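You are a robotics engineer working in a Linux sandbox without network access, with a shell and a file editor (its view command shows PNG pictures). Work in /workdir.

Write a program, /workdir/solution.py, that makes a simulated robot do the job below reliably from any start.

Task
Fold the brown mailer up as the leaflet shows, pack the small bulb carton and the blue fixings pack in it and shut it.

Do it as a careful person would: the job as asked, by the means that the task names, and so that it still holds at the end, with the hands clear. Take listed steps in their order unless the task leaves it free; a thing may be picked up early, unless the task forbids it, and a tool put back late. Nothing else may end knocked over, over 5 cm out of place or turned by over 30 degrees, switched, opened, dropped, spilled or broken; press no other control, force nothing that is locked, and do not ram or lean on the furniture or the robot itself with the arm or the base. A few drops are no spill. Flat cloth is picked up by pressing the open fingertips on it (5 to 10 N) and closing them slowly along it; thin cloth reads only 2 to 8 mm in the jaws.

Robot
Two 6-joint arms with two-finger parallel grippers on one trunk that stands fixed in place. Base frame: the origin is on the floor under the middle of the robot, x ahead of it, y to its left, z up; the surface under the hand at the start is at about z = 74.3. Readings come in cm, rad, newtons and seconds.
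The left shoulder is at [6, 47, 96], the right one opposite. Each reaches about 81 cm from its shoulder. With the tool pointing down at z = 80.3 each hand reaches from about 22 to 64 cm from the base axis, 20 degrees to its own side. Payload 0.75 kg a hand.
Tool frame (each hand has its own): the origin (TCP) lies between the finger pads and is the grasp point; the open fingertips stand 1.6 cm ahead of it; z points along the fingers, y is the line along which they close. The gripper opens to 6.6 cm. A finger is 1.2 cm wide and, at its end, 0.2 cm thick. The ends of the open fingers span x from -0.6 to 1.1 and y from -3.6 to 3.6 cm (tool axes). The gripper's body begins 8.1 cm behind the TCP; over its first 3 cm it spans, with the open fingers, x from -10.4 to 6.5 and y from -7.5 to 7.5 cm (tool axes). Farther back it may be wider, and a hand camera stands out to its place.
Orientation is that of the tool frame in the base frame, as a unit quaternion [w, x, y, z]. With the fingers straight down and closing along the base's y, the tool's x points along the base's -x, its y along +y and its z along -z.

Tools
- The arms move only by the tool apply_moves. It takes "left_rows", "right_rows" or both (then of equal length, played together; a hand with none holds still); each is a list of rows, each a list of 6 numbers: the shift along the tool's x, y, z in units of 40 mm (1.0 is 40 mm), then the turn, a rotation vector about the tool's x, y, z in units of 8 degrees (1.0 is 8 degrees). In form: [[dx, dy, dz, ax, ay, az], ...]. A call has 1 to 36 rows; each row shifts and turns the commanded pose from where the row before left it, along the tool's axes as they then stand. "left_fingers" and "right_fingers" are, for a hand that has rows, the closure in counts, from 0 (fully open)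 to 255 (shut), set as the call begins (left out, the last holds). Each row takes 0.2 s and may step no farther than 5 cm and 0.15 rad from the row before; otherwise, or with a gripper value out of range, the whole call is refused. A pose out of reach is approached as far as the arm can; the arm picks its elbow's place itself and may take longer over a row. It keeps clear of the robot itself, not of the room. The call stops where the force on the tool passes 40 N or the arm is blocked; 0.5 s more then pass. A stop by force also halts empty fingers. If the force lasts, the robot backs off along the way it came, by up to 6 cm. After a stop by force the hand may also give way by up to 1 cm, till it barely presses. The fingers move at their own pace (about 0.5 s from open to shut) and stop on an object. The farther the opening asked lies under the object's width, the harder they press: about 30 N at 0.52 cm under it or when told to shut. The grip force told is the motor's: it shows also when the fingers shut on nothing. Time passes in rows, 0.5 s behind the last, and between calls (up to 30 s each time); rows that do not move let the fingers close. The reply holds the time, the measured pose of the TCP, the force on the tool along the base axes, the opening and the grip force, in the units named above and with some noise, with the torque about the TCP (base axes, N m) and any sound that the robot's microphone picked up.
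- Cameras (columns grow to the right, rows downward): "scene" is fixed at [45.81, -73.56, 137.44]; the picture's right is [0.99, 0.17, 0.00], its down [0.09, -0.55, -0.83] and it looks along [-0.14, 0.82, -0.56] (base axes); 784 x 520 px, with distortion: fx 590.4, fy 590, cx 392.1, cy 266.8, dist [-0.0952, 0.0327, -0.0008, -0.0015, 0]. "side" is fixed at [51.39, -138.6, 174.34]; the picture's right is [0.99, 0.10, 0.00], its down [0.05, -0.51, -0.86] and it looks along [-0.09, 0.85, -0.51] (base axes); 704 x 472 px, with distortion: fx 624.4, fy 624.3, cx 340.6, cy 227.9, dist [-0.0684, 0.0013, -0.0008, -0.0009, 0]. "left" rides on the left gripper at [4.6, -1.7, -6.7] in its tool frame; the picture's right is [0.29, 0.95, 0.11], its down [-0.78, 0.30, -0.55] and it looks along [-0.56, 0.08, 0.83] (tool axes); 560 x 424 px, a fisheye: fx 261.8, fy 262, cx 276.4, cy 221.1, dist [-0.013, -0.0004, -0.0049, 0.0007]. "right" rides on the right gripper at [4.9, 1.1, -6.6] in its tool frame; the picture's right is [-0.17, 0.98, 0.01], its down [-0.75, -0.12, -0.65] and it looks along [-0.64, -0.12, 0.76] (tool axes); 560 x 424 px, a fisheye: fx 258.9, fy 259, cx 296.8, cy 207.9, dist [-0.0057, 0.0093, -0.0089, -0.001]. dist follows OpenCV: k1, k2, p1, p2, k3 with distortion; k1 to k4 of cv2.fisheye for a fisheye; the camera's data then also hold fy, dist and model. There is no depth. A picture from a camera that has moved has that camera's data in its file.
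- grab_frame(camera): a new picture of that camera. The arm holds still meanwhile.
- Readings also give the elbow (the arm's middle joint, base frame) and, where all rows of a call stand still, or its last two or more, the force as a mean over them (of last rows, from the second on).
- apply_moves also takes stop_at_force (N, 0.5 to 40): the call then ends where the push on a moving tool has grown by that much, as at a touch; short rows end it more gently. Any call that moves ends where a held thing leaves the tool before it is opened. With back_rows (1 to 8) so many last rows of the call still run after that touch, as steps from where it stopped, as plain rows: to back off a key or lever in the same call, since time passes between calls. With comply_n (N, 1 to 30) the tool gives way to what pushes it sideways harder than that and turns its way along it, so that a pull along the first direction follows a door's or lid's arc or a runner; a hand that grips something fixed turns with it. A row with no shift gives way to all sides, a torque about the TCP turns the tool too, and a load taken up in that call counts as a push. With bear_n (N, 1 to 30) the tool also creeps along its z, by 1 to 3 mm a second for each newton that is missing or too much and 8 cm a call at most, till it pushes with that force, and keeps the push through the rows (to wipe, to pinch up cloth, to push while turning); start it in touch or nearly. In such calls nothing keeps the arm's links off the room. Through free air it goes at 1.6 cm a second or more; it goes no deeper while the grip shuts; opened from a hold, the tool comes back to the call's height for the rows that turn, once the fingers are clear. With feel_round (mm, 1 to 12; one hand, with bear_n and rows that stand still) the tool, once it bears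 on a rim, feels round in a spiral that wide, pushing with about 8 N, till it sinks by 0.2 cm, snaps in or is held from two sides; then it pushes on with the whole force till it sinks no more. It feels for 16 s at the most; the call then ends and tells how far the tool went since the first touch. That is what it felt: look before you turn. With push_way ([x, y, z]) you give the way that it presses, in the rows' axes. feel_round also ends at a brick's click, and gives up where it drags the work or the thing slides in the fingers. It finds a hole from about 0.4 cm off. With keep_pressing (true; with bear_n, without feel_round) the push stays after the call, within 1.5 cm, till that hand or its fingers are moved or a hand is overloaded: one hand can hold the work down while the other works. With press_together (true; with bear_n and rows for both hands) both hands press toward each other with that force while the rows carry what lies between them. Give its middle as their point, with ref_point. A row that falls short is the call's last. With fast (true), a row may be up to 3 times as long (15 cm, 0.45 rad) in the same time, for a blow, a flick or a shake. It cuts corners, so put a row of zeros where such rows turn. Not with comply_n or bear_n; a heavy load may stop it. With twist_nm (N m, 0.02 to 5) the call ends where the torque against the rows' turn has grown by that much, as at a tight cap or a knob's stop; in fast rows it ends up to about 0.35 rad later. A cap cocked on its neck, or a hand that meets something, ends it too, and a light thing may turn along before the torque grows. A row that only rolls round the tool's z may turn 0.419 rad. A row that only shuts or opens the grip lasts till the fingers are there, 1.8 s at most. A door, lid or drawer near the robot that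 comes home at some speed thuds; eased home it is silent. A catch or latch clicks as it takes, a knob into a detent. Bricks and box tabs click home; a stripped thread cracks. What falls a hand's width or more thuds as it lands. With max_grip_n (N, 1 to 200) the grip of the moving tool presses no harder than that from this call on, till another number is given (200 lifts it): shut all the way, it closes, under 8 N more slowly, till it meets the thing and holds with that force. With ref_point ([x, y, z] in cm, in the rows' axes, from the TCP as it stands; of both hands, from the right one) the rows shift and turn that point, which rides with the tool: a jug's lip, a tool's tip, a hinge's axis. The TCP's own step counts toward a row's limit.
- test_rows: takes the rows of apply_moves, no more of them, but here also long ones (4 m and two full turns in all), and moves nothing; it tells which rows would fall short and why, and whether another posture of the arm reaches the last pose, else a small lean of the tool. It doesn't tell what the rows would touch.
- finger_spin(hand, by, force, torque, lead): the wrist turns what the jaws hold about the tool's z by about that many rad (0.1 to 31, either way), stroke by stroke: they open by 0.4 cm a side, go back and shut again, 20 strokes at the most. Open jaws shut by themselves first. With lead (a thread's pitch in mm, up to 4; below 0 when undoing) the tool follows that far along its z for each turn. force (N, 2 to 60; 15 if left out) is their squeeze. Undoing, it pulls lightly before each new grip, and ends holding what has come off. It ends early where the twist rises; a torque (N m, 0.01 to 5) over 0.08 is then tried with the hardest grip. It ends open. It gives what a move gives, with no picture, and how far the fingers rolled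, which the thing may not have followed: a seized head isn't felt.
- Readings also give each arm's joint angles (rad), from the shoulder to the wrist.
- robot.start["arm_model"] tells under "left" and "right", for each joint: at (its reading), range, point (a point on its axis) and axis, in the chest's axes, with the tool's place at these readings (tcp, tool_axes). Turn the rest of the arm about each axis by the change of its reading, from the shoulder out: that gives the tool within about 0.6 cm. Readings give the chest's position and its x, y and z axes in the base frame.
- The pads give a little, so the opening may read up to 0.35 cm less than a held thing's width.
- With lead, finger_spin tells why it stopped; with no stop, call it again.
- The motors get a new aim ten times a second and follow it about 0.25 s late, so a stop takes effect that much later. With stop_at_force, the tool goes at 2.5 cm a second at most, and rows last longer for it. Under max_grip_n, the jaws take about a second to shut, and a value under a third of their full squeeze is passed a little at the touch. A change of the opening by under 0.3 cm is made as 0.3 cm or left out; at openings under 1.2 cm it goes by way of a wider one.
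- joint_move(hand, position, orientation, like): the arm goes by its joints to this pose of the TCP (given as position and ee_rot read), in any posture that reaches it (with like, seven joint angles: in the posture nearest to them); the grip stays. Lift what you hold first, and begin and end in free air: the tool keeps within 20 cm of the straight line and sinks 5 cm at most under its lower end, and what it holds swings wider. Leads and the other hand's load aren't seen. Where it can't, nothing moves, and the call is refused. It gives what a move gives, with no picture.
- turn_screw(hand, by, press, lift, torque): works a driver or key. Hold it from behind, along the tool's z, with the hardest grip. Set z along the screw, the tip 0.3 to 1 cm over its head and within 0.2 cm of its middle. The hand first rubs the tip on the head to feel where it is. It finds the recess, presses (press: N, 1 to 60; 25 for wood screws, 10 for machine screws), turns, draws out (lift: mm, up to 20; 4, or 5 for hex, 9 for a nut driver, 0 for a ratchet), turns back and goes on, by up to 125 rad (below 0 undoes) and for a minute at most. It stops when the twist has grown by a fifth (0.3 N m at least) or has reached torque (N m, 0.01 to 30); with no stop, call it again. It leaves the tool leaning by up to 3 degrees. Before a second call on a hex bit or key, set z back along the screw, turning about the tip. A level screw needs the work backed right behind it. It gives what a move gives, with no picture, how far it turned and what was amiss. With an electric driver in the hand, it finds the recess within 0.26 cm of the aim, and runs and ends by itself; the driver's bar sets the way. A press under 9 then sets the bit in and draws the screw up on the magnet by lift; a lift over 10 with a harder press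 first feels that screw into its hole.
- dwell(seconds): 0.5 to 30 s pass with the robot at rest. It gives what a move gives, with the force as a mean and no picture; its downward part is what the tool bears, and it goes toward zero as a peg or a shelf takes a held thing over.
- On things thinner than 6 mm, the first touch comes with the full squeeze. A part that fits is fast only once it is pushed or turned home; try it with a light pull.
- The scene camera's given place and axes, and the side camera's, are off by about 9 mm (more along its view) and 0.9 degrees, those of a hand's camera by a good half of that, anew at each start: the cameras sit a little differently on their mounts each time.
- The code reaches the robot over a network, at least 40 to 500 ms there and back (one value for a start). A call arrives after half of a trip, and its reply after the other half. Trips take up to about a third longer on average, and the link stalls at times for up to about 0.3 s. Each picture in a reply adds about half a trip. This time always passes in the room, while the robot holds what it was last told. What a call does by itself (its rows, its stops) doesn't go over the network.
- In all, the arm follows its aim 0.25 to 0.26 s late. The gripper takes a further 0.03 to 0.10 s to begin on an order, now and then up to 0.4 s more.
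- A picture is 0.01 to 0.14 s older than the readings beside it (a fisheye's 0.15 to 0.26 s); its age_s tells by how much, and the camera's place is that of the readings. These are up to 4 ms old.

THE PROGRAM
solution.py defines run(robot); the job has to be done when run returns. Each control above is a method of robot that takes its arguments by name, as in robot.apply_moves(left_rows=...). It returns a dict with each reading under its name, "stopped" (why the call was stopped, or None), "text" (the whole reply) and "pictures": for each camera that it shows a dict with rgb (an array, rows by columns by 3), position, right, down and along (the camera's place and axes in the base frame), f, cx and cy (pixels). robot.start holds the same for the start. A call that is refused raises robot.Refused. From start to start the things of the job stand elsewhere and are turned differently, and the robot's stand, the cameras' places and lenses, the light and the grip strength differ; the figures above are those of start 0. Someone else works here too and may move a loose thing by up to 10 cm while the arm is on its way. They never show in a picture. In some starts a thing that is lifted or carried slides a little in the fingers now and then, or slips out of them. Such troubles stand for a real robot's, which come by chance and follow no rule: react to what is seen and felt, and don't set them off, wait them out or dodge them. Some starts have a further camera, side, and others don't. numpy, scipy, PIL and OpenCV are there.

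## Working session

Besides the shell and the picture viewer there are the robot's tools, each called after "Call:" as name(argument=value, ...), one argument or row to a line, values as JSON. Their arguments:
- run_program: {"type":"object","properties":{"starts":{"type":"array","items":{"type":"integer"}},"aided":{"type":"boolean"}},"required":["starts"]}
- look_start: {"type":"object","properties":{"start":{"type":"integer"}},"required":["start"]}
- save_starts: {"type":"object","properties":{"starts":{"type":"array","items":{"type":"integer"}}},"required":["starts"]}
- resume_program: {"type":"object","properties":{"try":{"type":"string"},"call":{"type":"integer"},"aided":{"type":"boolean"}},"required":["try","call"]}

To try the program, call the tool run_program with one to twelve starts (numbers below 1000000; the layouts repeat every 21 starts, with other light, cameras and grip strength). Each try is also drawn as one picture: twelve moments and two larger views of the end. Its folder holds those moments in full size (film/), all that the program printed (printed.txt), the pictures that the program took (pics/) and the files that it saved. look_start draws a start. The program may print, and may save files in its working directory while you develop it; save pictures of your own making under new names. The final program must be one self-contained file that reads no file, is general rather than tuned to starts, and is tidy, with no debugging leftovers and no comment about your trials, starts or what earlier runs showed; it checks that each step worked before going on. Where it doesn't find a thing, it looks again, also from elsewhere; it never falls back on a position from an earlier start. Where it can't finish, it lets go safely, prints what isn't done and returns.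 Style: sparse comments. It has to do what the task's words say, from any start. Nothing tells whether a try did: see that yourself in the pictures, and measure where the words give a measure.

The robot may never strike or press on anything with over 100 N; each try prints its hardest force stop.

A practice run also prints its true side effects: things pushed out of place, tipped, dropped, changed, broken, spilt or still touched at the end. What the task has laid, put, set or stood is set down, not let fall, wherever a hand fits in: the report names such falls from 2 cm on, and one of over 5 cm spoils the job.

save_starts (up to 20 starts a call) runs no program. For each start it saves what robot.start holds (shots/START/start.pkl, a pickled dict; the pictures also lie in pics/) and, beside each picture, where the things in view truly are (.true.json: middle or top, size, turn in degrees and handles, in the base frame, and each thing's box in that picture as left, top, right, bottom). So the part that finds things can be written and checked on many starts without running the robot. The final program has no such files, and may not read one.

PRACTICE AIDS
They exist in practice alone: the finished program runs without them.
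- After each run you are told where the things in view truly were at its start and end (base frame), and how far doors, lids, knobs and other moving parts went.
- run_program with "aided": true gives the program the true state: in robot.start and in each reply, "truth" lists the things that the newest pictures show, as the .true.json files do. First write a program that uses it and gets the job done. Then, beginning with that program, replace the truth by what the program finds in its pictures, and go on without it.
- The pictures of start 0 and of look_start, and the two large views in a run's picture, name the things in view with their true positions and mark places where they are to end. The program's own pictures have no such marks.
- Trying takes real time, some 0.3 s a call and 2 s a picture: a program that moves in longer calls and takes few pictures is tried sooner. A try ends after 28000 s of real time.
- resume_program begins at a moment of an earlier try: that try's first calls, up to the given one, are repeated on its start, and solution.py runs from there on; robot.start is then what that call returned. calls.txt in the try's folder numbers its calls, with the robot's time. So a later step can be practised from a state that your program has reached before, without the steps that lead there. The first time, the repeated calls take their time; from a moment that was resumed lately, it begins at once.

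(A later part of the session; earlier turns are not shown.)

View /workdir/tmp/a.png

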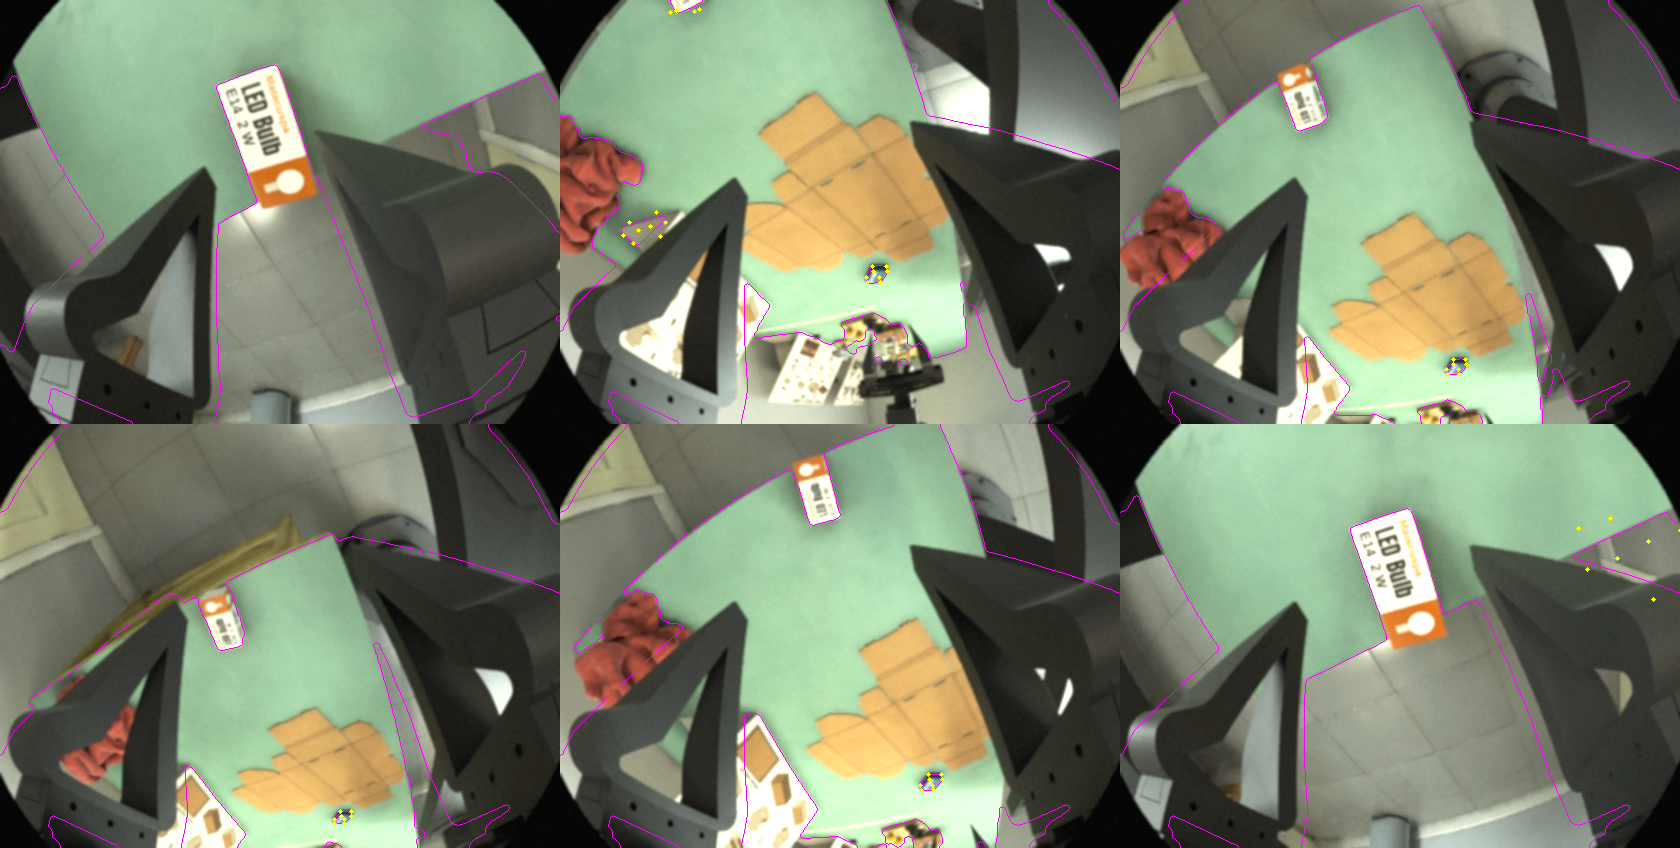

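```bash
cd /workdir && wc -l src/*.py && cat src/00_base.py src/10_arm.py src/20_model.py
```

```text
   97 src/00_base.py
  156 src/10_arm.py
   82 src/20_model.py
  246 src/30_vision.py
   62 src/33_items.py
  146 src/35_track.py
  171 src/40_rig.py
  740 src/50_job.py
 1700 total
"""Fold the brown mailer, pack the bulb carton and the fixings pack, and shut it.

Lengths are in cm. The mailer's frame has its origin on the table under the middle of the
base, u towards the lid, v to the left. A hand's pose is that of the point between its
fingertips. Moves are written for the right side and mirrored for the left.
"""
from collections import namedtuple
from contextlib import suppress

import cv2
import numpy as np
from scipy.ndimage import map_coordinates
from scipy.optimize import least_squares
from scipy.spatial.distance import cdist
from scipy.spatial.transform import Rotation

X, Y, Z = np.eye(3)
SIDE = {"left": 1.0, "right": -1.0}
OTHER = {"left": "right", "right": "left"}
MIRROR = np.diag([1.0, -1.0, 1.0, 1.0])
rad, deg = np.radians, np.degrees


class Stuck(Exception):
    """A step that could not be done."""


def unit(v):
    v = np.asarray(v, float)
    return v / np.maximum(np.linalg.norm(v, axis=-1, keepdims=True), 1e-12)


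def rotation(w):
    return cv2.Rodrigues(np.asarray(w, float))[0]


def turn_between(A, B):
    return Rotation.from_matrix(A[:3, :3].T @ B[:3, :3]).as_rotvec()


def pose(R=None, p=(0, 0, 0)):
    T = np.eye(4)
    if R is not None:
        T[:3, :3] = R
    T[:3, 3] = p
    return T


def shifted(T, by):
    return pose(T[:3, :3], T[:3, 3] + by)


def inv(T):
    return pose(T[:3, :3].T, -T[:3, :3].T @ T[:3, 3])


def apply(T, points):
    return np.asarray(points, float) @ T[:3, :3].T + T[:3, 3]


def about(point, axis, angle):
    R = rotation(np.asarray(axis, float) * angle)
    return pose(R, np.asarray(point, float) - R @ point)


def flat_pose(x, y, z, yaw):
    return pose(rotation(Z * yaw), (x, y, z))


def levelled(T, z):
    return flat_pose(T[0, 3], T[1, 3], z, np.arctan2(T[1, 0], T[0, 0]))


def blend(A, B, t):
    return pose(A[:3, :3] @ rotation(t * turn_between(A, B)), (1 - t) * A[:3, 3] + t * B[:3, 3])


def axes_from(z, x):
    z = unit(z)
    x = unit(np.asarray(x, float) - np.dot(x, z) * z)
    return np.array([x, np.cross(z, x), z]).T


def tool(lean_u, lean_v, heading):
    """Axes of a tool that points down, its x at a heading, then tipped towards +u and +v."""
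    h = rad(heading)
    return rotation(rad([lean_v, -lean_u, 0])) @ axes_from(-Z, (np.cos(h), np.sin(h), 0))


def sided(hand, T):
    return T if hand == "right" else MIRROR @ T @ MIRROR


def between(keys, x):
    """The rest of a table's row, interpolated over its first column."""
    first, *others = np.array(keys, float).T
    return [np.interp(x, first, column) for column in others]
# Arms

UPPER_ARM, FOREARM, CRANK = 30.59, 30.0, 0.1956
TIP = np.array([0.36, 0.0, 1.6])
WRIST_TO_TIP = TIP + 20.0 * Z
JOINT_STIFFNESS = np.array([62.0, 240.0, 250.0, 100.0, 140.0, 12.0])
DROOP = 0.65 * Z
WIDE = 6.6
PLATFORM = np.array([(-40, 17), (-70, 70), (79.3, 83.3)], float)
BODY = np.array([[(-3.2, 1.6), (-7.5, 7.5), (-10.5, -7.2)],
                 [(-11, -3), (-2.3, 2.3), (-13.5, -8.5)],
                 [(2, 6.6), (-1.5, 3.2), (-9.3, -6.2)],
                 [(-3, 2.5), (-2.5, 2.5), (-23, -10)]]) - TIP[:, None]


def shoulder(hand):
    return np.array([6.0, 47.0 * SIDE[hand], 96.0])


def chain(hand, q):
    """Hand pose, joint axes and points on those axes."""
    m = -SIDE[hand]
    R0 = rotation(Z * m * q[0])
    elbow = shoulder(hand) + R0 @ rotation(Y * (q[1] + CRANK)) @ Z * UPPER_ARM
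    R1 = R0 @ rotation(Y * (q[1] + q[2]))
    wrist = elbow + R1[:, 2] * FOREARM
    R2 = R1 @ rotation(Z * m * q[3])
    R = R2 @ rotation(Y * q[4]) @ rotation(Z * m * q[5])
    axes = np.array([m * Z, R0[:, 1], R0[:, 1], m * R1[:, 2], R2[:, 1], m * R[:, 2]])
    points = np.array([shoulder(hand), shoulder(hand), elbow, wrist, wrist, wrist])
    return pose(R, wrist + R @ WRIST_TO_TIP), axes, points


def joints(hand, T):
    w = apply(T, -WRIST_TO_TIP) - shoulder(hand)
    d = np.clip(np.linalg.norm(w), 5.0, UPPER_ARM + FOREARM - 1e-3)
    waist = np.arctan2(w[1], w[0])
    lean = np.arctan2(np.hypot(w[0], w[1]), w[2])
    excess = UPPER_ARM ** 2 - FOREARM ** 2
    upper = lean - np.arccos((d * d + excess) / (2 * UPPER_ARM * d)) - CRANK
    fore = lean + np.arccos((d * d - excess) / (2 * FOREARM * d))
    R = (rotation(Z * waist) @ rotation(Y * fore)).T @ T[:3, :3]
    m = -SIDE[hand]
    return np.array([m * waist, upper, fore - upper, m * np.arctan2(R[1, 2], R[0, 2]),
                     np.arccos(np.clip(R[2, 2], -1, 1)), m * np.arctan2(R[2, 1], -R[2, 0])])


def joint_room(q):
    """Least distance in rad from a joint's end, a straight elbow or a straight wrist."""
    return min(1.15 - q[1], q[2] - 0.55, 2.75 - q[2], 2.9 - abs(q[3]), q[4] - 0.2, 2.0 - q[4],
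               2.92 - abs(q[5]))


def finger_section(back):
    """Extent (x from, x to, y from, y to) of a finger, so far behind its tip."""
    return (np.interp(back, [0, 3, 6.6], [-0.5, -1.55, -3.4]),
            np.interp(back, [0, 3, 4.7, 6.6], [0.5, 1.1, 1.45, 2.0]),
            np.interp(back, [0, 3, 8.8], [0, 0.28, 1.1]),
            np.interp(back, [0, 3, 5, 6.7], [0.2, 1.45, 2.2, 2.6]))


def finger_points(opening, pitch=0.5):
    back = np.arange(0, 8.8, pitch)
    x0, x1, y0, y1 = finger_section(back)
    return np.vstack([np.c_[x, s * (opening / 2 + y), -back]
                      for s in (1, -1) for x in (x0, x1) for y in (y0, y1)])


def box_points(box):
    grid = np.stack(np.meshgrid(*[np.linspace(a, b, int((b - a) / 2) + 2) for a, b in box]), -1)
    grid = grid.reshape(-1, 3)
    return grid[((grid == box[:, 0]) | (grid == box[:, 1])).sum(1) >= 2]


BODY_POINTS = np.vstack([box_points(box) for box in BODY])


def hand_points(hand, T, opening):
    return apply(T, np.vstack([BODY_POINTS * [1, -SIDE[hand], 1], finger_points(opening, 1.5)]))


def outside(excess):
    return np.linalg.norm(np.maximum(excess, 0), axis=-1) + np.minimum(excess.max(-1), 0)


def box_distance(points, box):
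    return outside(np.maximum(box[..., 0] - points, points - box[..., 1]))


def body_distance(hand, T, points):
    local = apply(inv(T), points) * [1, -SIDE[hand], 1]
    return box_distance(local[:, None], BODY).min()


def finger_distance(T, opening, points):
    x, y, z = apply(inv(T), points).T
    y = np.abs(y) - opening / 2
    x0, x1, y0, y1 = finger_section(-z)
    return outside(np.c_[np.maximum(x0 - x, x - x1) * 0.95, np.maximum(y0 - y, (y - y1) * 0.92),
                         np.maximum(z, -z - 8.8)]).min()


class Arm:
    """One arm: its calibration, and the rows that make its soft joints follow a path."""

    def __init__(self, hand, reply):
        self.hand = hand
        self.offset = np.zeros(6)
        self.drag = np.zeros(6)
        self.trim = np.zeros(6)
        self.read(reply)
        self.width = self.opening
        self.mount = self.palette = None
        self.resync()

    def read(self, reply):
        self.q = np.delete(np.asarray(reply[self.hand + "_joint angles"], float), 2)
        self.opening = reply[self.hand + "_opening"]
        self.felt = np.asarray(reply[self.hand + "_contact_force"], float)

    @property
    def pose(self):
        return chain(self.hand, self.q + self.offset)[0]

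    def resync(self, stopped=False):
        self.goal, self.push = self.pose, np.zeros(3)
        if stopped:
            self.sent = shifted(chain(self.hand, self.q)[0] @ pose(None, -TIP), DROOP)
        else:
            self.sent = self.command(self.goal, self.push)

    def command(self, T, push):
        """The TCP pose to ask for so that the hand rests at T and pushes with that force."""
        q = joints(self.hand, T)
        _, axes, points = chain(self.hand, q)
        reach = 0.6 * np.sin(q[1] + 0.2) + 0.4 * np.sin(q[1] + q[2]) - 0.75
        sag = np.array([0, 17 + 28 * reach, 6, 0, 0, 0]) / 1000
        friction = np.array([2, 13 + 12 * reach, 7.5, 3, 4, 3]) / 1000
        strain = np.cross(axes, T[:3, 3] - points) @ push / 100 / JOINT_STIFFNESS
        aim = q - self.offset - sag + self.drag * friction + strain + self.trim
        return chain(self.hand, aim)[0] @ pose(None, -TIP)

    def correct(self, most=0.02):
        """Learns from where the arm came to rest."""
        miss = joints(self.hand, self.goal) - self.offset - self.q
        self.trim = np.clip(self.trim + 0.85 * miss, -most, most)

    def row(self, T, push):
        moved = joints(self.hand, T) - joints(self.hand, self.goal)
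        self.drag = np.clip(self.drag + moved / 0.005, -1, 1)
        self.goal, self.push = T, push
        aim = self.command(T, push)
        shift, turn = apply(inv(self.sent), aim[:3, 3]), turn_between(self.sent, aim)
        part = 1 / max(1.0, np.linalg.norm(shift) / 4.9, np.linalg.norm(turn) / 0.148)
        self.sent = self.sent @ pose(rotation(turn * part), shift * part)
        return [float(v) for v in np.r_[shift / 4, turn / rad(8)] * part]
# The mailer

CARD = 0.3


def blank_panels():
    """name: (parent, point on the crease, crease axis, outline), as the blank lies flat."""
    def both(half):
        return half + [(u, -v) for u, v in half[::-1]]

    notch = [(-11.15 + 0.95 * np.sin(a), 0.95 * np.cos(a)) for a in rad([0, 35, 70])]
    tuck = [(26.83, 5.4), (26.7, 6.3), (26.1, 7.2), (25, 7.6), (21.71, 7.75)]
    ear = [(5.65, 8.99), (10.95, 8.99), (10.8, 11.3), (9.3, 13.75), (6.1, 13.75), (5.65, 13.2)]
    wing = [(11.4, 8.2), (20.85, 8.2), (19.25, 12.92), (15.85, 12.92), (13.9, 11.7), (13, 11.05),
            (12.1, 10), (11.55, 9)]
    outer = [(-5.55, 9.33), (5.55, 9.33), (5.55, 15.14), (-5.55, 15.14)]
    top = [(-5.15, 15.14), (5.15, 15.14), (5.15, 15.82), (-5.15, 15.82)]
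    inner = [(-5.15, 15.82), (5.15, 15.82), (4.87, 21.25), (-4.87, 21.25)]
    panels = {
        "base": (None, None, None, both([(5.4, 9.33), (-5.4, 9.33)])),
        "front": ("base", (-5.4, 0), Y, both([(-5.4, 8.99), (-11.15, 8.99)] + notch)),
        "back": ("base", (5.4, 0), -Y, both([(11.22, 8.99), (5.4, 8.99)])),
        "lid": ("back", (11.22, 0), -Y, both([(21.71, 8.2), (11.22, 8.2)])),
        "tuck": ("lid", (21.71, 0), -Y, both(tuck)),
    }
    for side, s in SIDE.items():
        for name, parent, outline in (
                ("back ear", "back", ear), ("front ear", "front", [(-u, v) for u, v in ear[::-1]]),
                ("wing", "lid", wing), ("outer", "base", outer),
                ("top", side + " outer", top), ("inner", side + " top", inner)):
            crease = (0, s * min(v for _, v in outline))
            panels[f"{side} {name}"] = (parent, crease, s * X, [(u, s * v) for u, v in outline][::int(s)])
    return panels


PANELS = blank_panels()
CREASES = list(PANELS)[1:]
OUTLINES = {name: np.array(panel[3], float) for name, panel in PANELS.items()}


def named(side, panel):
    return panel if panel in PANELS else f"{side} {panel}".replace("_", " ")


def fold(angles):
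    """Pose of each panel in the mailer's frame, for crease angles in degrees."""
    frames = {"base": np.eye(4)}
    for name in CREASES:
        parent, point, axis, _ = PANELS[name]
        frames[name] = frames[parent] @ about([*point, CARD / 2], axis, rad(angles.get(name, 0.0)))
    return frames


def depth_in(name, point):
    return cv2.pointPolygonTest(OUTLINES[name].astype(np.float32), (float(point[0]), float(point[1])), True)


def rim(name, pitch):
    """Points along a panel's outline, and the outward directions there."""
    points, normals = [], []
    for a, b in zip(OUTLINES[name], np.roll(OUTLINES[name], -1, 0)):
        count = int(np.linalg.norm(b - a) / pitch + 0.5)
        along = unit(b - a)
        points += [[*(a + (b - a) * (k + 0.5) / count), CARD / 2] for k in range(count)]
        normals += [[along[1], -along[0], 0]] * count
    return np.array(points), np.array(normals)


def face(name, pitch):
    low, high = OUTLINES[name].min(0), OUTLINES[name].max(0)
    us, vs = [np.linspace(a, b, int((b - a) / pitch) + 3)[1:-1] for a, b in zip(low, high)]
    return np.array([(u, v, CARD / 2) for u in us for v in vs if depth_in(name, (u, v)) > 0.2])


RIMS = {name: rim(name, 0.5) for name in PANELS}
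SURFACE = {name: np.vstack([np.c_[outline, np.full(len(outline), CARD / 2)], rim(name, 0.8)[0], face(name, 1.6)])
           for name, outline in OUTLINES.items()}


def card_points(angles, skip=()):
    frames = fold(angles)
    return np.vstack([apply(frames[name], SURFACE[name]) for name in PANELS if name not in skip])
```

```bash
cd /workdir && cat src/30_vision.py src/33_items.py
```

```text
# Seeing

GROUND = np.stack(np.meshgrid(np.arange(-10, 90, 0.5), np.arange(-70, 70, 0.5), [0], indexing="ij"), -1)[:, :, 0]


class Picture:
    """A hand camera's picture. Once balanced, its tint is -0.25 on the table and 0.25 on the card."""

    def __init__(self, data):
        self.rgb = cv2.GaussianBlur(np.asarray(data["rgb"], np.float32), (0, 0), 0.7) + 4
        self.chroma = np.log(self.rgb[..., ::2] / self.rgb[..., 1:2])
        self.light = self.rgb.max(2)
        u, _, vt = np.linalg.svd(np.array([data["right"], data["down"], data["along"]], float).T)
        self.T = pose(u @ vt, data["position"])
        self.f = np.array([data["f"], data.get("fy", data["f"])], float)
        self.c = np.array([data["cx"], data["cy"]], float)
        self.k = np.asarray(data["dist"], float)
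        self.q = self.tint = self.blue = self.cool = self.brown = self.blind = self.shade = self.dark = None

    def balance(self, arm):
        table, card, light, corners = arm.palette
        blind = corners.astype(np.uint8)
        for finger in self.project(finger_points(arm.opening), arm.mount).reshape(2, 4, -1, 2):
            for k in range(16):
                cv2.fillConvexPoly(blind, cv2.convexHull(finger[:, k:k + 2].reshape(-1, 2).astype(np.int32)), 1)
        self.blind = grown(blind, 7)
        share = (self.chroma[..., 0] - table[0]) / (card - table)[0]
        self.tint = share / 2 - 0.25
        self.blue = self.chroma[..., 1] - table[1] - np.clip(share, 0, 1.5) * (card - table)[1]
        self.cool = (self.chroma - table) @ (-1, 1)
        self.shade = self.light / light
        self.dark = self.shade < 0.36
        self.brown = np.clip(np.min([4 * self.tint, 0.85 - 5 * self.blue, 3.2 - 4 * self.tint], 0), -1, 1)

    def hide(self, points):
        """Marks the pixels behind something that spans these points as blind."""
        hull = cv2.convexHull(self.project(points).astype(np.int32))
        self.blind = self.blind | grown(cv2.fillConvexPoly(np.zeros(self.blind.shape, np.uint8), hull, 1), 4)

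    def covered(self, M, angles):
        """The pixels that show the mailer."""
        mask = np.zeros(self.light.shape, np.uint8)
        for name, T in fold(angles).items():
            cv2.fillPoly(mask, [self.project(apply(M @ T, RIMS[name][0])).astype(np.int32)], 1)
        return mask

    def stretch(self, angle):
        s, k = np.minimum(angle * angle, 1.7), self.k
        return 1 + s * (k[0] + s * (k[1] + s * (k[2] + s * k[3])))

    def project(self, points, T=None):
        local = apply(inv(self.T if T is None else T), points)
        r = np.maximum(np.hypot(local[..., 0], local[..., 1]), 1e-9)
        angle = np.arctan2(r, local[..., 2])
        return local[..., :2] * (angle * self.stretch(angle) / r)[..., None] * self.f + self.c

    def rays(self, px):
        flat = (px - self.c) / self.f
        angle = seen = np.linalg.norm(flat, axis=-1, keepdims=True)
        for _ in range(4):
            angle = seen / self.stretch(angle)
        return np.concatenate([unit(flat) * np.sin(angle), np.cos(angle)], -1) @ self.T[:3, :3].T

    def meet(self, rays, height):
        """Where rays from the camera come down to a height."""
        return self.T[:2, 3] + rays[:, :2] * (height - self.T[2, 3]) / np.minimum(rays[:, 2:], -0.01)


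def sample(image, px):
    return map_coordinates(image, [px[..., 1], px[..., 0]], order=1, cval=0)


def learn_palette(pictures, height):
    """One camera's colours of the table and the card, their brightness, and the pixels that never see."""
    near = GROUND[(abs(GROUND[..., 0] - 39) < 11) & (abs(GROUND[..., 1]) < 32)] + height * Z
    values = np.vstack([np.transpose([sample(image, p.project(near)) for image in (*cv2.split(p.chroma), p.light)])
                        for p in pictures])
    values = values[values[:, 2] > 70]
    cut = np.percentile(values[:, 0], [15, 85]).mean()
    for _ in range(5):
        table, card = np.median(values[values[:, 0] < cut], 0), np.median(values[values[:, 0] >= cut], 0)
        cut = (table + card)[0] / 2
    return table[:2], card[:2], table[2], np.max([p.light for p in pictures], 0) < 0.4 * table[2]


def grown(mask, by):
    disc = cv2.getStructuringElement(cv2.MORPH_ELLIPSE, (2 * abs(by) + 1,) * 2)
    return (cv2.dilate if by > 0 else cv2.erode)(mask.astype(np.uint8), disc) > 0


def nudged(T, x):
    return T @ pose(rotation(x[:3]), x[3:])


def crossing(profiles):
    """Where each profile passes from its first value to its last, in samples."""
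    left = (profiles - profiles[:, -1:]) / (profiles[:, :1] - profiles[:, -1:] + 1e-6)
    return np.clip(left, 0, 1).sum(1) - 0.5


def search_lines(picture, T, points, along, reach):
    px = picture.project(points, T)
    d = picture.project(points + 0.02 * along, T) - px
    normals = unit(np.c_[-d[:, 1], d[:, 0]])
    steps = np.arange(-reach - 4, reach + 4.1, 0.5)
    return px[:, None] + normals[:, None] * steps[None, :, None], normals, steps


def best_steps(lines, normals, values, score, least):
    """Sub-pixel place of the best scoring step on each search line."""
    k, i = score.argmax(1), np.arange(len(score))
    fine = 0.5 * crossing(values[i[:, None], k[:, None] + np.arange(3, 14)])
    return lines[i, k + 3] + normals * fine[:, None], normals, score[i, k] > least


def finger_edges(picture, T, points, along, reach):
    lines, normals, _ = search_lines(picture, T, points, along, reach)
    light = sample(picture.light, lines)
    score = (light[:, 10:-6] - light[:, 6:-10]) / (light[:, 4:-12] + 15)
    return best_steps(lines, normals, light, score, 0.15)


def table_edges(picture, T, points, along, reach):
    """Edges from brown card to green table."""
    lines, normals, steps = search_lines(picture, T, points, along, reach)
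    tint, light = sample(picture.tint, lines), sample(picture.light, lines)
    inner, outer = tint[:, :-16], tint[:, 16:]
    ok = (inner > 0.03) & (outer < 0) & (inner - outer > 0.27) & (light[:, :-16] > 60)
    ok &= light[:, 16:] > 0.45 * light[:, :-16]
    score = (tint[:, 6:-10] - tint[:, 10:-6]) * ok * (1 - 0.3 * np.abs(steps[8:-8]) / reach)
    return best_steps(lines, normals, tint, score, 0.07)


def fit_camera(picture, T, points, along, find_edges, reaches, spread):
    """The camera pose that lays known edges on the picture, its information and its support."""
    x, information, support = np.zeros(6), np.zeros((6, 6)), 0
    for reach in reaches:
        px, normals, ok = find_edges(picture, nudged(T, x), points, along, reach)

        def misfit(y):
            return np.r_[((picture.project(points, nudged(T, y)) - px) * normals).sum(1)[ok], y / spread]

        fit = least_squares(misfit, x, loss="cauchy", f_scale=reach / 4, x_scale=spread, max_nfev=12)
        x, information = fit.x, fit.jac[:-6].T @ fit.jac[:-6]
        support = (np.abs(fit.fun[:-6]) < 1).sum()
    return nudged(T, x), information, support


def finger_outline(opening):
    corners = np.array([(1.11, 1.45, -3), (0.49, 0.18, 0), (0.49, 0, 0), (-0.49, 0, 0), (-1.53, 0.28, -3)])
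    points, along = [], []
    for s in (1, -1):
        c = (corners + Y * opening / 2) * [1, s, 1]
        for a, b, count in ((c[0], c[1], 14), (c[2], c[3], 6), (c[3], c[4], 14)):
            points += [a + (b - a) * t for t in np.linspace(0, 1, count + 2)[1:-1]]
            along += [s * unit(b - a)] * count
    return np.array(points), np.array(along)


def blank_outline():
    edge = [(p, d) for name in PANELS for p, d in zip(*RIMS[name])
            if all(depth_in(other, p + 0.6 * d) < -0.35 for other in PANELS)
            and not (abs(p[1]) > 21.2 and 1.6 < abs(p[0]) < 4.05)]
    return np.array([p for p, _ in edge]), np.array([d for _, d in edge])


BLANK_EDGE, BLANK_OUT = blank_outline()


def camera_over_blank(picture, T, reaches):
    """The camera's pose in the frame of the flat blank, from a guess at it."""
    facing = ((T[:3, 3] - BLANK_EDGE) * BLANK_OUT).sum(1) > 0
    points = BLANK_EDGE + np.outer(np.where(facing, -0.5, 0.5) * CARD, Z)
    return fit_camera(picture, T, points, np.cross(Z, BLANK_OUT), table_edges, reaches,
                      np.repeat([0.03, 0.7], 3))


def find_blank(pictures, height):
    """Rough pose of the flat blank, by matching its shape to the brown seen on the table."""
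    brown = np.zeros(GROUND.shape[:2], np.float32)
    for picture in pictures:
        px = picture.project(GROUND + height * Z)
        tint, light = sample(picture.tint, px), sample(picture.light, px)
        brown += (light > 70) * (((tint > 0.07) & (tint < 0.55)) * 1.0 - (tint < -0.05))
    best = (-np.inf, None)
    for yaw in rad(np.arange(-180, 180, 3)):
        shape = np.zeros((129, 129), np.float32)
        for outline in OUTLINES.values():
            corners = (outline @ rotation(Z * yaw)[:2, :2].T)[:, ::-1] * 2 + 64
            cv2.fillPoly(shape, [np.round(corners).astype(np.int32)], 1.0)
        shape = 2 * shape - cv2.dilate(shape, np.ones((13, 13), np.uint8))
        _, score, _, (j, i) = cv2.minMaxLoc(cv2.matchTemplate(brown, shape, cv2.TM_CCORR))
        if score > best[0]:
            best = (score, flat_pose(*GROUND[i + 64, j + 64, :2], height, yaw))
    return best[1]


def calibrate(arms, pictures, M):
    """Joint offsets, camera mounts and the blank's pose, from views of the flat blank."""
    mount_spread = np.repeat([0.006, 0.5], 3)
    given = {hand: arm.mount for hand, arm in arms.items()}

    def weight(information, floor):
        spread = np.linalg.inv(information + 1e-3 * np.eye(6)) * 0.5 + np.diag(np.repeat(floor, 3) ** 2)
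        return np.linalg.cholesky(np.linalg.inv(spread)).T

    def error(seen, T):
        return seen[1] @ np.r_[turn_between(seen[0], T), apply(inv(seen[0]), T[:3, 3])]

    def adopt(x):
        for (hand, arm), part in zip(arms.items(), x[4:].reshape(-1, 12)):
            arm.offset, arm.mount = 0.03 * part[:6], nudged(given[hand], part[6:] * mount_spread)
        return M @ flat_pose(*x[:3], 0.05 * x[3])

    def camera(arm, picture):
        return chain(arm.hand, picture.q + arm.offset)[0] @ arm.mount

    def misfit(x):
        back = inv(adopt(x))
        return np.concatenate([x[4:], *[error(seen, arms[hand].mount) for hand, seen in mounts.items()],
                               *[error(seen, back @ camera(arm, picture)) for arm, picture, seen in views]])

    mounts = {}
    for hand, arm in arms.items():
        fits = [fit_camera(picture, arm.mount, *finger_outline(arm.opening), finger_edges,
                           (30, 20, 10, 5, 3), mount_spread) for picture in pictures[hand]]
        fits = sorted(fits, key=lambda fit: -fit[2])[:5]
        middle = np.median([fit[0][:3, 3] for fit in fits], 0)
        T, information, _ = min(fits, key=lambda fit: np.linalg.norm(fit[0][:3, 3] - middle))
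        mounts[hand] = (T, weight(information, [0.004, 0.02]))
    x, views = np.zeros(4 + 12 * len(arms)), []
    for reaches in ((30, 30, 20, 12, 8, 5, 3), (15, 8, 5, 3), (5, 3)):
        x = least_squares(misfit, x, loss="soft_l1", f_scale=2.0, max_nfev=30).x
        back, views = inv(adopt(x)), []
        for hand, arm in arms.items():
            for picture in pictures[hand]:
                T, information, support = camera_over_blank(picture, back @ camera(arm, picture), reaches)
                if support >= 40:
                    views.append((arm, picture, (T, weight(information, [0.002, 0.05]))))
    fit = least_squares(misfit, x, loss="soft_l1", f_scale=2.0, max_nfev=30)
    found = adopt(fit.x)
    for hand, arm in arms.items():
        for picture in pictures[hand]:
            picture.T = camera(arm, picture)
    enough = all(sum(view[0] is arm for view in views) >= 4 for arm in arms.values())
    return found, enough and np.median(np.abs(fit.fun)) < 2
# The things to pack

CARTON, PACK = "small bulb carton", "blue fixings pack"
SIZES = {CARTON: np.array([7.2, 3.2, 3.2]), PACK: np.array([6.6, 4.2, 1.8])}
CORNERS = np.array([(x, y, z) for x in (-0.5, 0.5) for y in (-0.5, 0.5) for z in (-0.5, 0.5)])
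COMPASS = np.array([np.cos(rad(np.arange(0, 360, 10))), np.sin(rad(np.arange(0, 360, 10)))])


def fit_block(picture, rays, size, floor):
    """Misfit, pose and size of a block on the floor whose outline these rays graze."""
    outline = picture.meet(rays, floor + size[2])
    reach = (outline @ COMPASS).max(0)

    def block(x):
        sides = size * (1 + 0.05 * np.r_[x[3:], x[3:].mean()])
        return flat_pose(x[0], x[1], floor + sides[2] / 2, x[2]), sides

    def misfit(x):
        T, sides = block(x)
        corners = picture.meet(apply(T, CORNERS * sides) - picture.T[:3, 3], floor + size[2])
        return np.r_[(corners @ COMPASS).max(0) - reach, 0.25 * x[3:]]

    fits = [least_squares(misfit, [*outline.mean(0), yaw, 0, 0], max_nfev=15) for yaw in rad([0, 60, 120])]
    fit = min(fits, key=lambda fit: fit.cost)
    return np.sqrt(np.mean(fit.fun ** 2)), *block(fit.x)


def sightings(picture, name, floor, mailer):
    """(misfit, pose, size) for each patch of the picture that looks like the named thing."""
    orange = np.maximum(picture.tint - 0.25, 0) * (picture.shade > 0.6)
    odd = np.where(grown(mailer, 8), 2 * np.maximum(picture.blue, 0) + orange > 0.25,
                   (abs(picture.blue) > 0.11) | (picture.tint > -0.1) | picture.dark)
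    odd = grown(grown(grown(odd & ~picture.blind, 2), -5), 3)
    patches = {}
    for linked in odd, odd | grown(odd & mailer, 13):  # print of the card's own colour splits a thing in the box
        count, labels = cv2.connectedComponents(linked.astype(np.uint8))
        patches.update({(patch.argmax(), patch.sum()): patch for patch in (odd & (labels == k) for k in range(1, count))})
    for patch in patches.values():
        if (np.percentile(picture.cool[patch], [5, 95]).sum() > 0) != (name == PACK) or picture.dark[patch].mean() > 0.6:
            continue
        rays = picture.rays(cv2.convexHull(cv2.findNonZero(patch.astype(np.uint8)))[:, 0])
        if rays[:, 2].max() < -0.35:
            fits = [fit_block(picture, rays, SIZES[name][order], floor) for order in ([0, 1, 2], [0, 2, 1], [1, 2, 0])]
            yield min(((misfit + 0.06 * k, T, size) for k, (misfit, T, size) in enumerate(fits)), key=lambda fit: fit[0])


def table_room(pictures, M, items):
    """How far each ground point is from the table's edge and from things that are not part of the job."""
    free = np.zeros(GROUND.shape[:2], np.uint8)
    for picture in pictures:
        green = (abs(picture.tint + 0.27) < 0.15) & (abs(picture.blue) < 0.11) & ~picture.dark & ~picture.blind
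        free |= sample(grown(green, -1).astype(np.float32), picture.project(GROUND + M[2, 3] * Z)) > 0.5
    for outline in OUTLINES.values():
        corners = (outline @ M[:2, :2].T + M[:2, 3] - GROUND[0, 0, :2]) * 2
        cv2.fillPoly(free, [np.round(corners[:, ::-1]).astype(np.int32)], 1)
    for T, size in items.values():
        free |= np.all(abs(apply(inv(T), GROUND)[..., :2]) < size[:2] / 2 + 1, -1)
    return cv2.distanceTransform(grown(grown(free, 4), -4).astype(np.uint8), cv2.DIST_L2, 5) / 2


def room_at(room, points):
    return sample(room, (points[..., :2] - GROUND[0, 0, :2])[..., ::-1] * 2)
```

```bash
cd /workdir && cat src/35_track.py src/40_rig.py
```

```text
# Following the mailer as it is folded

def panel_map():
    """The number of the panel at each square mm of the blank."""
    numbers = np.full((600, 600), -1, np.int32)
    for k, outline in enumerate(OUTLINES.values()):
        cv2.fillPoly(numbers, [np.round(10 * outline[:, ::-1] + 300).astype(np.int32)], k)
    return numbers


PANEL_AT = panel_map()
RIM, RIM_OUT = map(np.vstack, zip(*RIMS.values()))
RIM_PANEL = np.repeat(np.arange(len(PANELS)), [len(points) for points, _ in RIMS.values()])


def stance(M, x):
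    """Poses of all panels for a state: a turn and a shift away from M, and the crease angles."""
    return nudged(M, x[:6]) @ np.array(list(fold(dict(zip(CREASES, x[6:]))).values()))


def carried(frames, points):
    return np.einsum("nij,nj->ni", frames[:, :3, :3], points) + frames[:, :3, 3]


def depths(picture, frames, px):
    """How far the nearest panel is at each pixel."""
    rays, nearest = picture.rays(px), np.full(len(px), np.inf)
    for k, T in enumerate(frames):
        eye, ways = apply(inv(T), picture.T[:3, 3]), rays @ T[:3, :3]
        far = (CARD / 2 - eye[2]) / (ways[:, 2] + 1e-9)
        u, v = np.clip(10 * (eye + far[:, None] * ways)[:, :2] + 300.5, 0, 599).astype(int).T
        nearest = np.where((far > 0) & (PANEL_AT[u, v] == k), np.minimum(nearest, far), nearest)
    return nearest


def contour(picture, frames):
    """The rim as the camera sees it: points, pixels, outward normals, and the free depth behind (0 if hidden)."""
    own = frames[RIM_PANEL]
    eye = np.array([apply(inv(T), picture.T[:3, 3]) for T in frames])[RIM_PANEL] - RIM
    points = RIM - np.outer(np.sign(eye[:, 2] * (eye * RIM_OUT).sum(1)), CARD / 2 * Z)
    middle, px, ahead = [picture.project(carried(own, p)) for p in (RIM, points, points + 0.05 * np.cross(Z, RIM_OUT))]
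    normals = unit((ahead - px)[:, ::-1] * (-1, 1)) * np.sign(eye[:, 2:])
    far = np.linalg.norm(eye, axis=1)
    seen = (depths(picture, frames, middle) > far - 0.5) & (sample(~picture.blind * 1.0, px) > 0.9)
    behind = np.minimum(depths(picture, frames, px + normals), depths(picture, frames, px + 5 * normals)) - far
    return points, px, normals, np.where(seen, behind, 0)


def card_borders(picture, px, normals, reach):
    """Where the brown ends along each normal."""
    steps = np.arange(-reach - 4, reach + 4.1, 0.5)
    lines = px[:, None] + normals[:, None] * steps[:, None]
    brown, clear = sample(picture.brown, lines), sample(~picture.blind * 1.0, lines) > 0.9
    ok = (brown[:, 2:-14] > 0.15) & (brown[:, 14:-2] < 0) & clear[:, :-16] & clear[:, 16:]
    score = (brown[:, 5:-11] - brown[:, 11:-5]) * ok * (1 - 0.6 * np.abs(steps[8:-8]) / reach)
    return best_steps(lines, normals, brown, score, 0.12)


def overlap(pictures, frames):
    """Brown less other pixels that the panels cover, in pictures a third of the size."""
    points, total = carried(frames[RIM_PANEL[::2]], RIM[::2]), 0.0
    for picture, brown in pictures:
        mask = np.zeros(brown.shape, np.uint8)
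        px = np.round((picture.project(points) - 1) * 16 / 3).astype(np.int32)
        for k in range(len(PANELS)):
            cv2.fillPoly(mask, [px[RIM_PANEL[::2] == k]], 1, shift=4)
        total += np.vdot(mask, brown)
    return total


def rough_state(pictures, M, x, steps):
    """Climbs from a state to the one nearby whose panels cover the brown best."""
    small = [(p, cv2.resize(np.clip(2 * p.brown - 0.3, -1, 1) * ~p.blind, None, fx=1 / 3, fy=1 / 3,
                            interpolation=cv2.INTER_AREA)) for p in pictures]
    best = overlap(small, stance(M, x))
    for scale in 4, 2, 1, 0.5:
        for _ in range(6):
            before = best
            for step in np.diag(scale * steps)[steps > 0]:
                for trial in x + step, x - step:
                    score = overlap(small, stance(M, trial))
                    if score > best + 12:
                        best, x = score, trial
            if best == before:
                break
    return x


def fine_state(pictures, M, start, spread):
    """Lays the model's outline on the borders of the brown; also gives the share of it that was found."""
    x = start
    for reach in 20, 12, 8, 6, 4:
        frames = stance(M, x)
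        trials = [stance(M, x + step) for step in np.diag(0.01 * spread)]
        slopes, gaps, count = [], [], 1
        for picture, own in zip(pictures, np.eye(len(pictures))):
            points, px, normals, behind = contour(picture, frames)
            free = np.flatnonzero(np.isinf(behind))
            found, _, ok = card_borders(picture, px[free], normals[free], reach)
            k, count = free[ok], count + len(free)
            moved = picture.project(np.array([carried(T[RIM_PANEL[k]], points[k]) for T in trials]))
            camera_error = np.kron(own, np.c_[0.7 * normals[k], np.full(len(k), 0.5)])
            slopes.append(np.c_[100 * ((moved - px[k]) * normals[k]).sum(2).T, camera_error])
            gaps.append(((found[ok] - px[k]) * normals[k]).sum(1))
        slopes, gaps = np.vstack(slopes), np.concatenate(gaps)
        change, prior = np.zeros(slopes.shape[1]), np.r_[(start - x) / spread, np.zeros(3 * len(pictures))]
        for scale in np.array([1, 0.5, 0.25, 0.25]) * reach:
            weighted = slopes.T * 0.2 / (1 + ((gaps - slopes @ change) / scale) ** 2)
            change = np.linalg.solve(weighted @ slopes + np.eye(len(change)), weighted @ gaps + prior)
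        x = x + change[:len(x)] * spread
    return np.sum(np.abs(gaps - slopes @ change) < 2) / count, x


def raised_angle(pictures, M, x, name):
    """A raised ear has only card behind it, so it is found by the change of brightness at its rim."""
    def contrast(angle):
        frames, total = stance(M, np.r_[x[:5 + number], angle, x[6 + number:]]), 0.0
        for picture in pictures:
            _, px, normals, behind = contour(picture, frames)
            k = free & (behind > 0.3)
            out, within = [sample(picture.light, px[k] + by * normals[k]) + 1 for by in (1.5, -1.5)]
            total += (np.minimum(abs(np.log(out / within)), 0.15) - 0.03).sum() / np.sqrt(k.sum() + 5)
        return total

    number, (_, crease, axis, _) = list(PANELS).index(name), PANELS[name]
    free = (RIM_PANEL == number) & ((RIM - (*crease, 0)) @ np.cross(Z, axis) > 0.3)
    return max(range(26, 116, 2), key=contrast) - 1.0


def follow(pictures, M, angles, expected):
    """Share of the outline found, pose and crease angles, after a step that should have changed some of these."""
    changed = np.array([name in expected for name in CREASES])
    loose = [6 if "ear" in name and angles[name] < 30 else 2 for name in CREASES]
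    spread = np.r_[0.005, 0.005, 0.2, 3, 3, 0.07, np.where(changed, 15, loose)]
    steps = np.r_[0, 0, 0.05, 0.8, 0.8, 0, 6.0 * changed]
    hoped, old = [np.r_[np.zeros(6), [state[name] for name in CREASES]] for state in ({**angles, **expected}, angles)]
    fits = [fine_state(pictures, M, x, spread) for x in (hoped, rough_state(pictures, M, hoped, steps))]
    if changed.any():
        partly = np.r_[max(fits, key=lambda fit: fit[0])[1][:6], (0.7 * old + 0.3 * hoped)[6:]]
        fits += [fine_state(pictures, M, rough_state(pictures, M, x, steps), spread) for x in (old, partly)]
    share, x = max(fits, key=lambda fit: fit[0] + 0.015 * (fit is fits[0]))
    found = dict(zip(CREASES, x[6:]))
    for name in expected:
        if "ear" in name and found[name] > 25:
            found[name] = raised_angle(pictures, M, x, name)
    return share, levelled(nudged(M, x[:6]), M[2, 3]), found
# Moving

FARTHEST = 64.0


class Rig:
    """Both arms, what is known of the mailer, and moves that keep clear of it."""

    def __init__(self, robot):
        self.robot = robot
        self.arms = {hand: Arm(hand, robot.start) for hand in SIDE}
        for hand, arm in self.arms.items():
            arm.mount = inv(arm.pose) @ Picture(robot.start["pictures"][hand]).T
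            arm.sent = pose(tool(0, 0, 180), apply(arm.pose, -TIP) + DROOP)
        self.M = flat_pose(35, 0, 74.3, 0)
        self.angles = dict.fromkeys(CREASES, 0.0)
        self.items = {}
        self.load = None
        self.clicks = 0

    def note(self, reply):
        for arm in self.arms.values():
            arm.read(reply)
        self.clicks += reply["text"].count("click")

    def wait(self, seconds):
        self.note(self.robot.dwell(seconds=float(np.clip(seconds, 0.5, 30))))

    def look(self, hand):
        arm, other = self.arms[hand], self.arms[OTHER[hand]]
        picture = Picture(self.robot.grab_frame(camera=hand)["pictures"][hand])
        picture.T, picture.q = arm.pose @ arm.mount, arm.q
        if arm.palette:
            picture.balance(arm)
        if other.push.any():
            for part in np.split(hand_points(other.hand, other.pose, other.opening), [len(BODY_POINTS)]):
                picture.hide(part)
        return picture

    def play(self, tracks, grip=None, **options):
        """Sends one row for each (pose, push) of the tracks; False if the robot cut them short harmlessly."""
        for hand, width in (grip or {}).items():
            self.arms[hand].width = width
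            options[hand + "_fingers"] = int(round(255 * (1 - np.clip(width / WIDE, 0, 1))))
        for first in range(0, max(map(len, tracks.values())), 36):
            rows = {hand + "_rows": [self.arms[hand].row(*point) for point in track[first:first + 36]]
                    for hand, track in tracks.items()}
            reply = self.robot.apply_moves(**rows, **options)
            self.note(reply)
            if reply["stopped"] or "out of reach" in reply["text"]:
                for hand, arm in self.arms.items():
                    held = arm.goal, arm.push
                    if hand in tracks or reply["stopped"]:
                        arm.resync(reply["stopped"])
                    if hand not in tracks and reply["stopped"] and held[1].any():
                        self.note(self.robot.apply_moves(**{hand + "_rows": [arm.row(*held)]}))
                if reply["stopped"] and (self.load or "left the tool" not in reply["stopped"]):
                    raise Stuck(reply["stopped"])
                return False
        return True

    def move(self, hand, path, push=(0, 0, 0), step=1.0, grip=None, **options):
        """Goes through the poses in straight lines while the push changes evenly to the one given."""
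        arm = self.arms[hand]
        poses = [arm.goal]
        for T in np.reshape(path, (-1, 4, 4)):
            last = poses[-1]
            count = int(max(np.linalg.norm(T[:3, 3] - last[:3, 3]) / step,
                            np.linalg.norm(turn_between(last, T)) / 0.1)) + 1
            poses += [blend(last, T, (k + 1) / count) for k in range(count)]
        poses += poses[-1:] * int(np.linalg.norm(np.subtract(push, arm.push)) / 4 + 2 - len(poses))
        pushes = np.linspace(arm.push, push, len(poses))
        return self.play({hand: list(zip(poses, pushes))[1:]}, None if grip is None else {hand: grip}, **options)

    def approach(self, hand, T, within=0.13):
        """Goes to T through free air, and again the same way for as long as the hand lands off it."""
        arm = self.arms[hand]
        path, origin = [T, T], arm.goal
        for _ in range(4):
            self.move(hand, path, step=0.6)
            if np.linalg.norm((arm.pose - T)[:3, 3] * (1, 1, 0.5)) < within:
                break
            arm.correct()
            path = [origin, origin, T, T]

    def sweep(self, routes, grip=None):
        """Moves hands along routes of joint angles."""
        tracks = {}
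        for hand, route in routes.items():
            route = [joints(hand, self.arms[hand].goal), *route]
            tracks[hand] = []
            for a, b in zip(route, route[1:]):
                way = [chain(hand, q)[0] for q in np.linspace(a, b, 9)]
                pace = max(max(np.linalg.norm(B[:3, 3] - A[:3, 3]) / 3, np.linalg.norm(turn_between(A, B)) / 0.13)
                           for A, B in zip(way, way[1:]))
                count = int(max(8 * pace, np.abs(b - a).max() / 0.2)) + 2
                tracks[hand] += [(chain(hand, q)[0], np.zeros(3)) for q in np.linspace(a, b, count)[1:]]
        length = max(map(len, tracks.values())) + 2
        return self.play({hand: track + track[-1:] * (length - len(track)) for hand, track in tracks.items()}, grip)

    def obstacles(self, hand):
        other = self.arms[OTHER[hand]]
        things = [apply(T, box_points(np.c_[-size, size] / 2)) for T, size in self.items.values()]
        return np.vstack([apply(self.M, card_points(self.angles)), *things,
                          hand_points(other.hand, other.pose, other.opening)])

    def clearance(self, hand, T, opening, obstacles):
        own = hand_points(hand, T, opening)
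        return np.array([body_distance(hand, T, obstacles), finger_distance(T, opening, obstacles),
                         box_distance(own, PLATFORM).min(), own[:, 2].min() - self.M[2, 3],
                         FARTHEST - own[:, 0].max()])

    def route(self, hand, T, margin=1.5):
        """A short list of joint angles that leads to T and keeps the hand clear of everything."""
        arm, obstacles = self.arms[hand], self.obstacles(hand)
        start, end = joints(hand, arm.goal), joints(hand, T)
        scale = np.array([55, 50, 35, 15, 22, 10])

        def room(q):
            return self.clearance(hand, chain(hand, q)[0], arm.opening, obstacles)

        ends = [(q, room(q)) for q in (start, end)]

        def free(a, b):
            count = int(np.linalg.norm((b - a) * scale) / 1.2) + 2
            for q in np.linspace(a, b, count)[np.argsort(np.arange(count) % 4, kind="stable")]:
                least = np.minimum(*[had - 0.15 + 0.1 * np.linalg.norm((q - e) * scale) for e, had in ends])
                if np.any(room(q) < np.minimum(least, margin)):
                    return False
            return True

        if free(start, end):
            return [end]
        random = np.random.default_rng(0)
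        trees = [[[start]], [[end]]]
        for attempt in range(1500):
            tree, facing = trees[attempt % 2], trees[1 - attempt % 2]
            branch = tree[random.integers(len(tree))]
            last = chain(hand, branch[-1])[0]
            away = random.uniform(0, 5) * Z - random.uniform(0, 5) * last[:3, 2] + random.normal(0, 2.5, 3)
            q = joints(hand, shifted(last, away))
            q[3:] += random.uniform(0, 0.6) * random.integers(2) * (facing[0][0] - q)[3:]
            if joint_room(q) < min(0, joint_room(branch[-1])) or not free(branch[-1], q):
                continue
            tree.append(branch + [q])
            nearest = min(facing, key=lambda way: np.linalg.norm((way[-1] - q) * scale) - 3 * len(way))
            if free(q, nearest[-1]):
                way = (tree[-1] + nearest[::-1])[::1 if attempt % 2 == 0 else -1]
                for k in range(len(way) - 2, 0, -1):
                    if free(way[k - 1], way[k + 1]):
                        del way[k]
                return way[1:]
        raise Stuck(f"the {hand} hand finds no clear way")

    def travel(self, hand, T, grip=None):
        arm = self.arms[hand]
        arm.trim = np.zeros(6)
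        if grip is not None and abs(grip - arm.width) > 0.05:
            obstacles, here = self.obstacles(hand), arm.goal
            for _ in range(7):
                if all(finger_distance(here, w, obstacles) > 1 for w in np.linspace(arm.opening, grip, 4)):
                    break
                here = shifted(here, -here[:3, 2])
            if here is not arm.goal:
                self.move(hand, here)
            self.move(hand, here, grip=grip)
        if not self.sweep({hand: self.route(hand, T)}) and np.linalg.norm((arm.pose - T)[:3, 3]) > 1.5:
            raise Stuck(f"the {hand} hand was stopped on its way")
        if np.linalg.norm((arm.pose - T)[:3, 3]) > 0.7:
            arm.resync()
            self.move(hand, [T, T])
```

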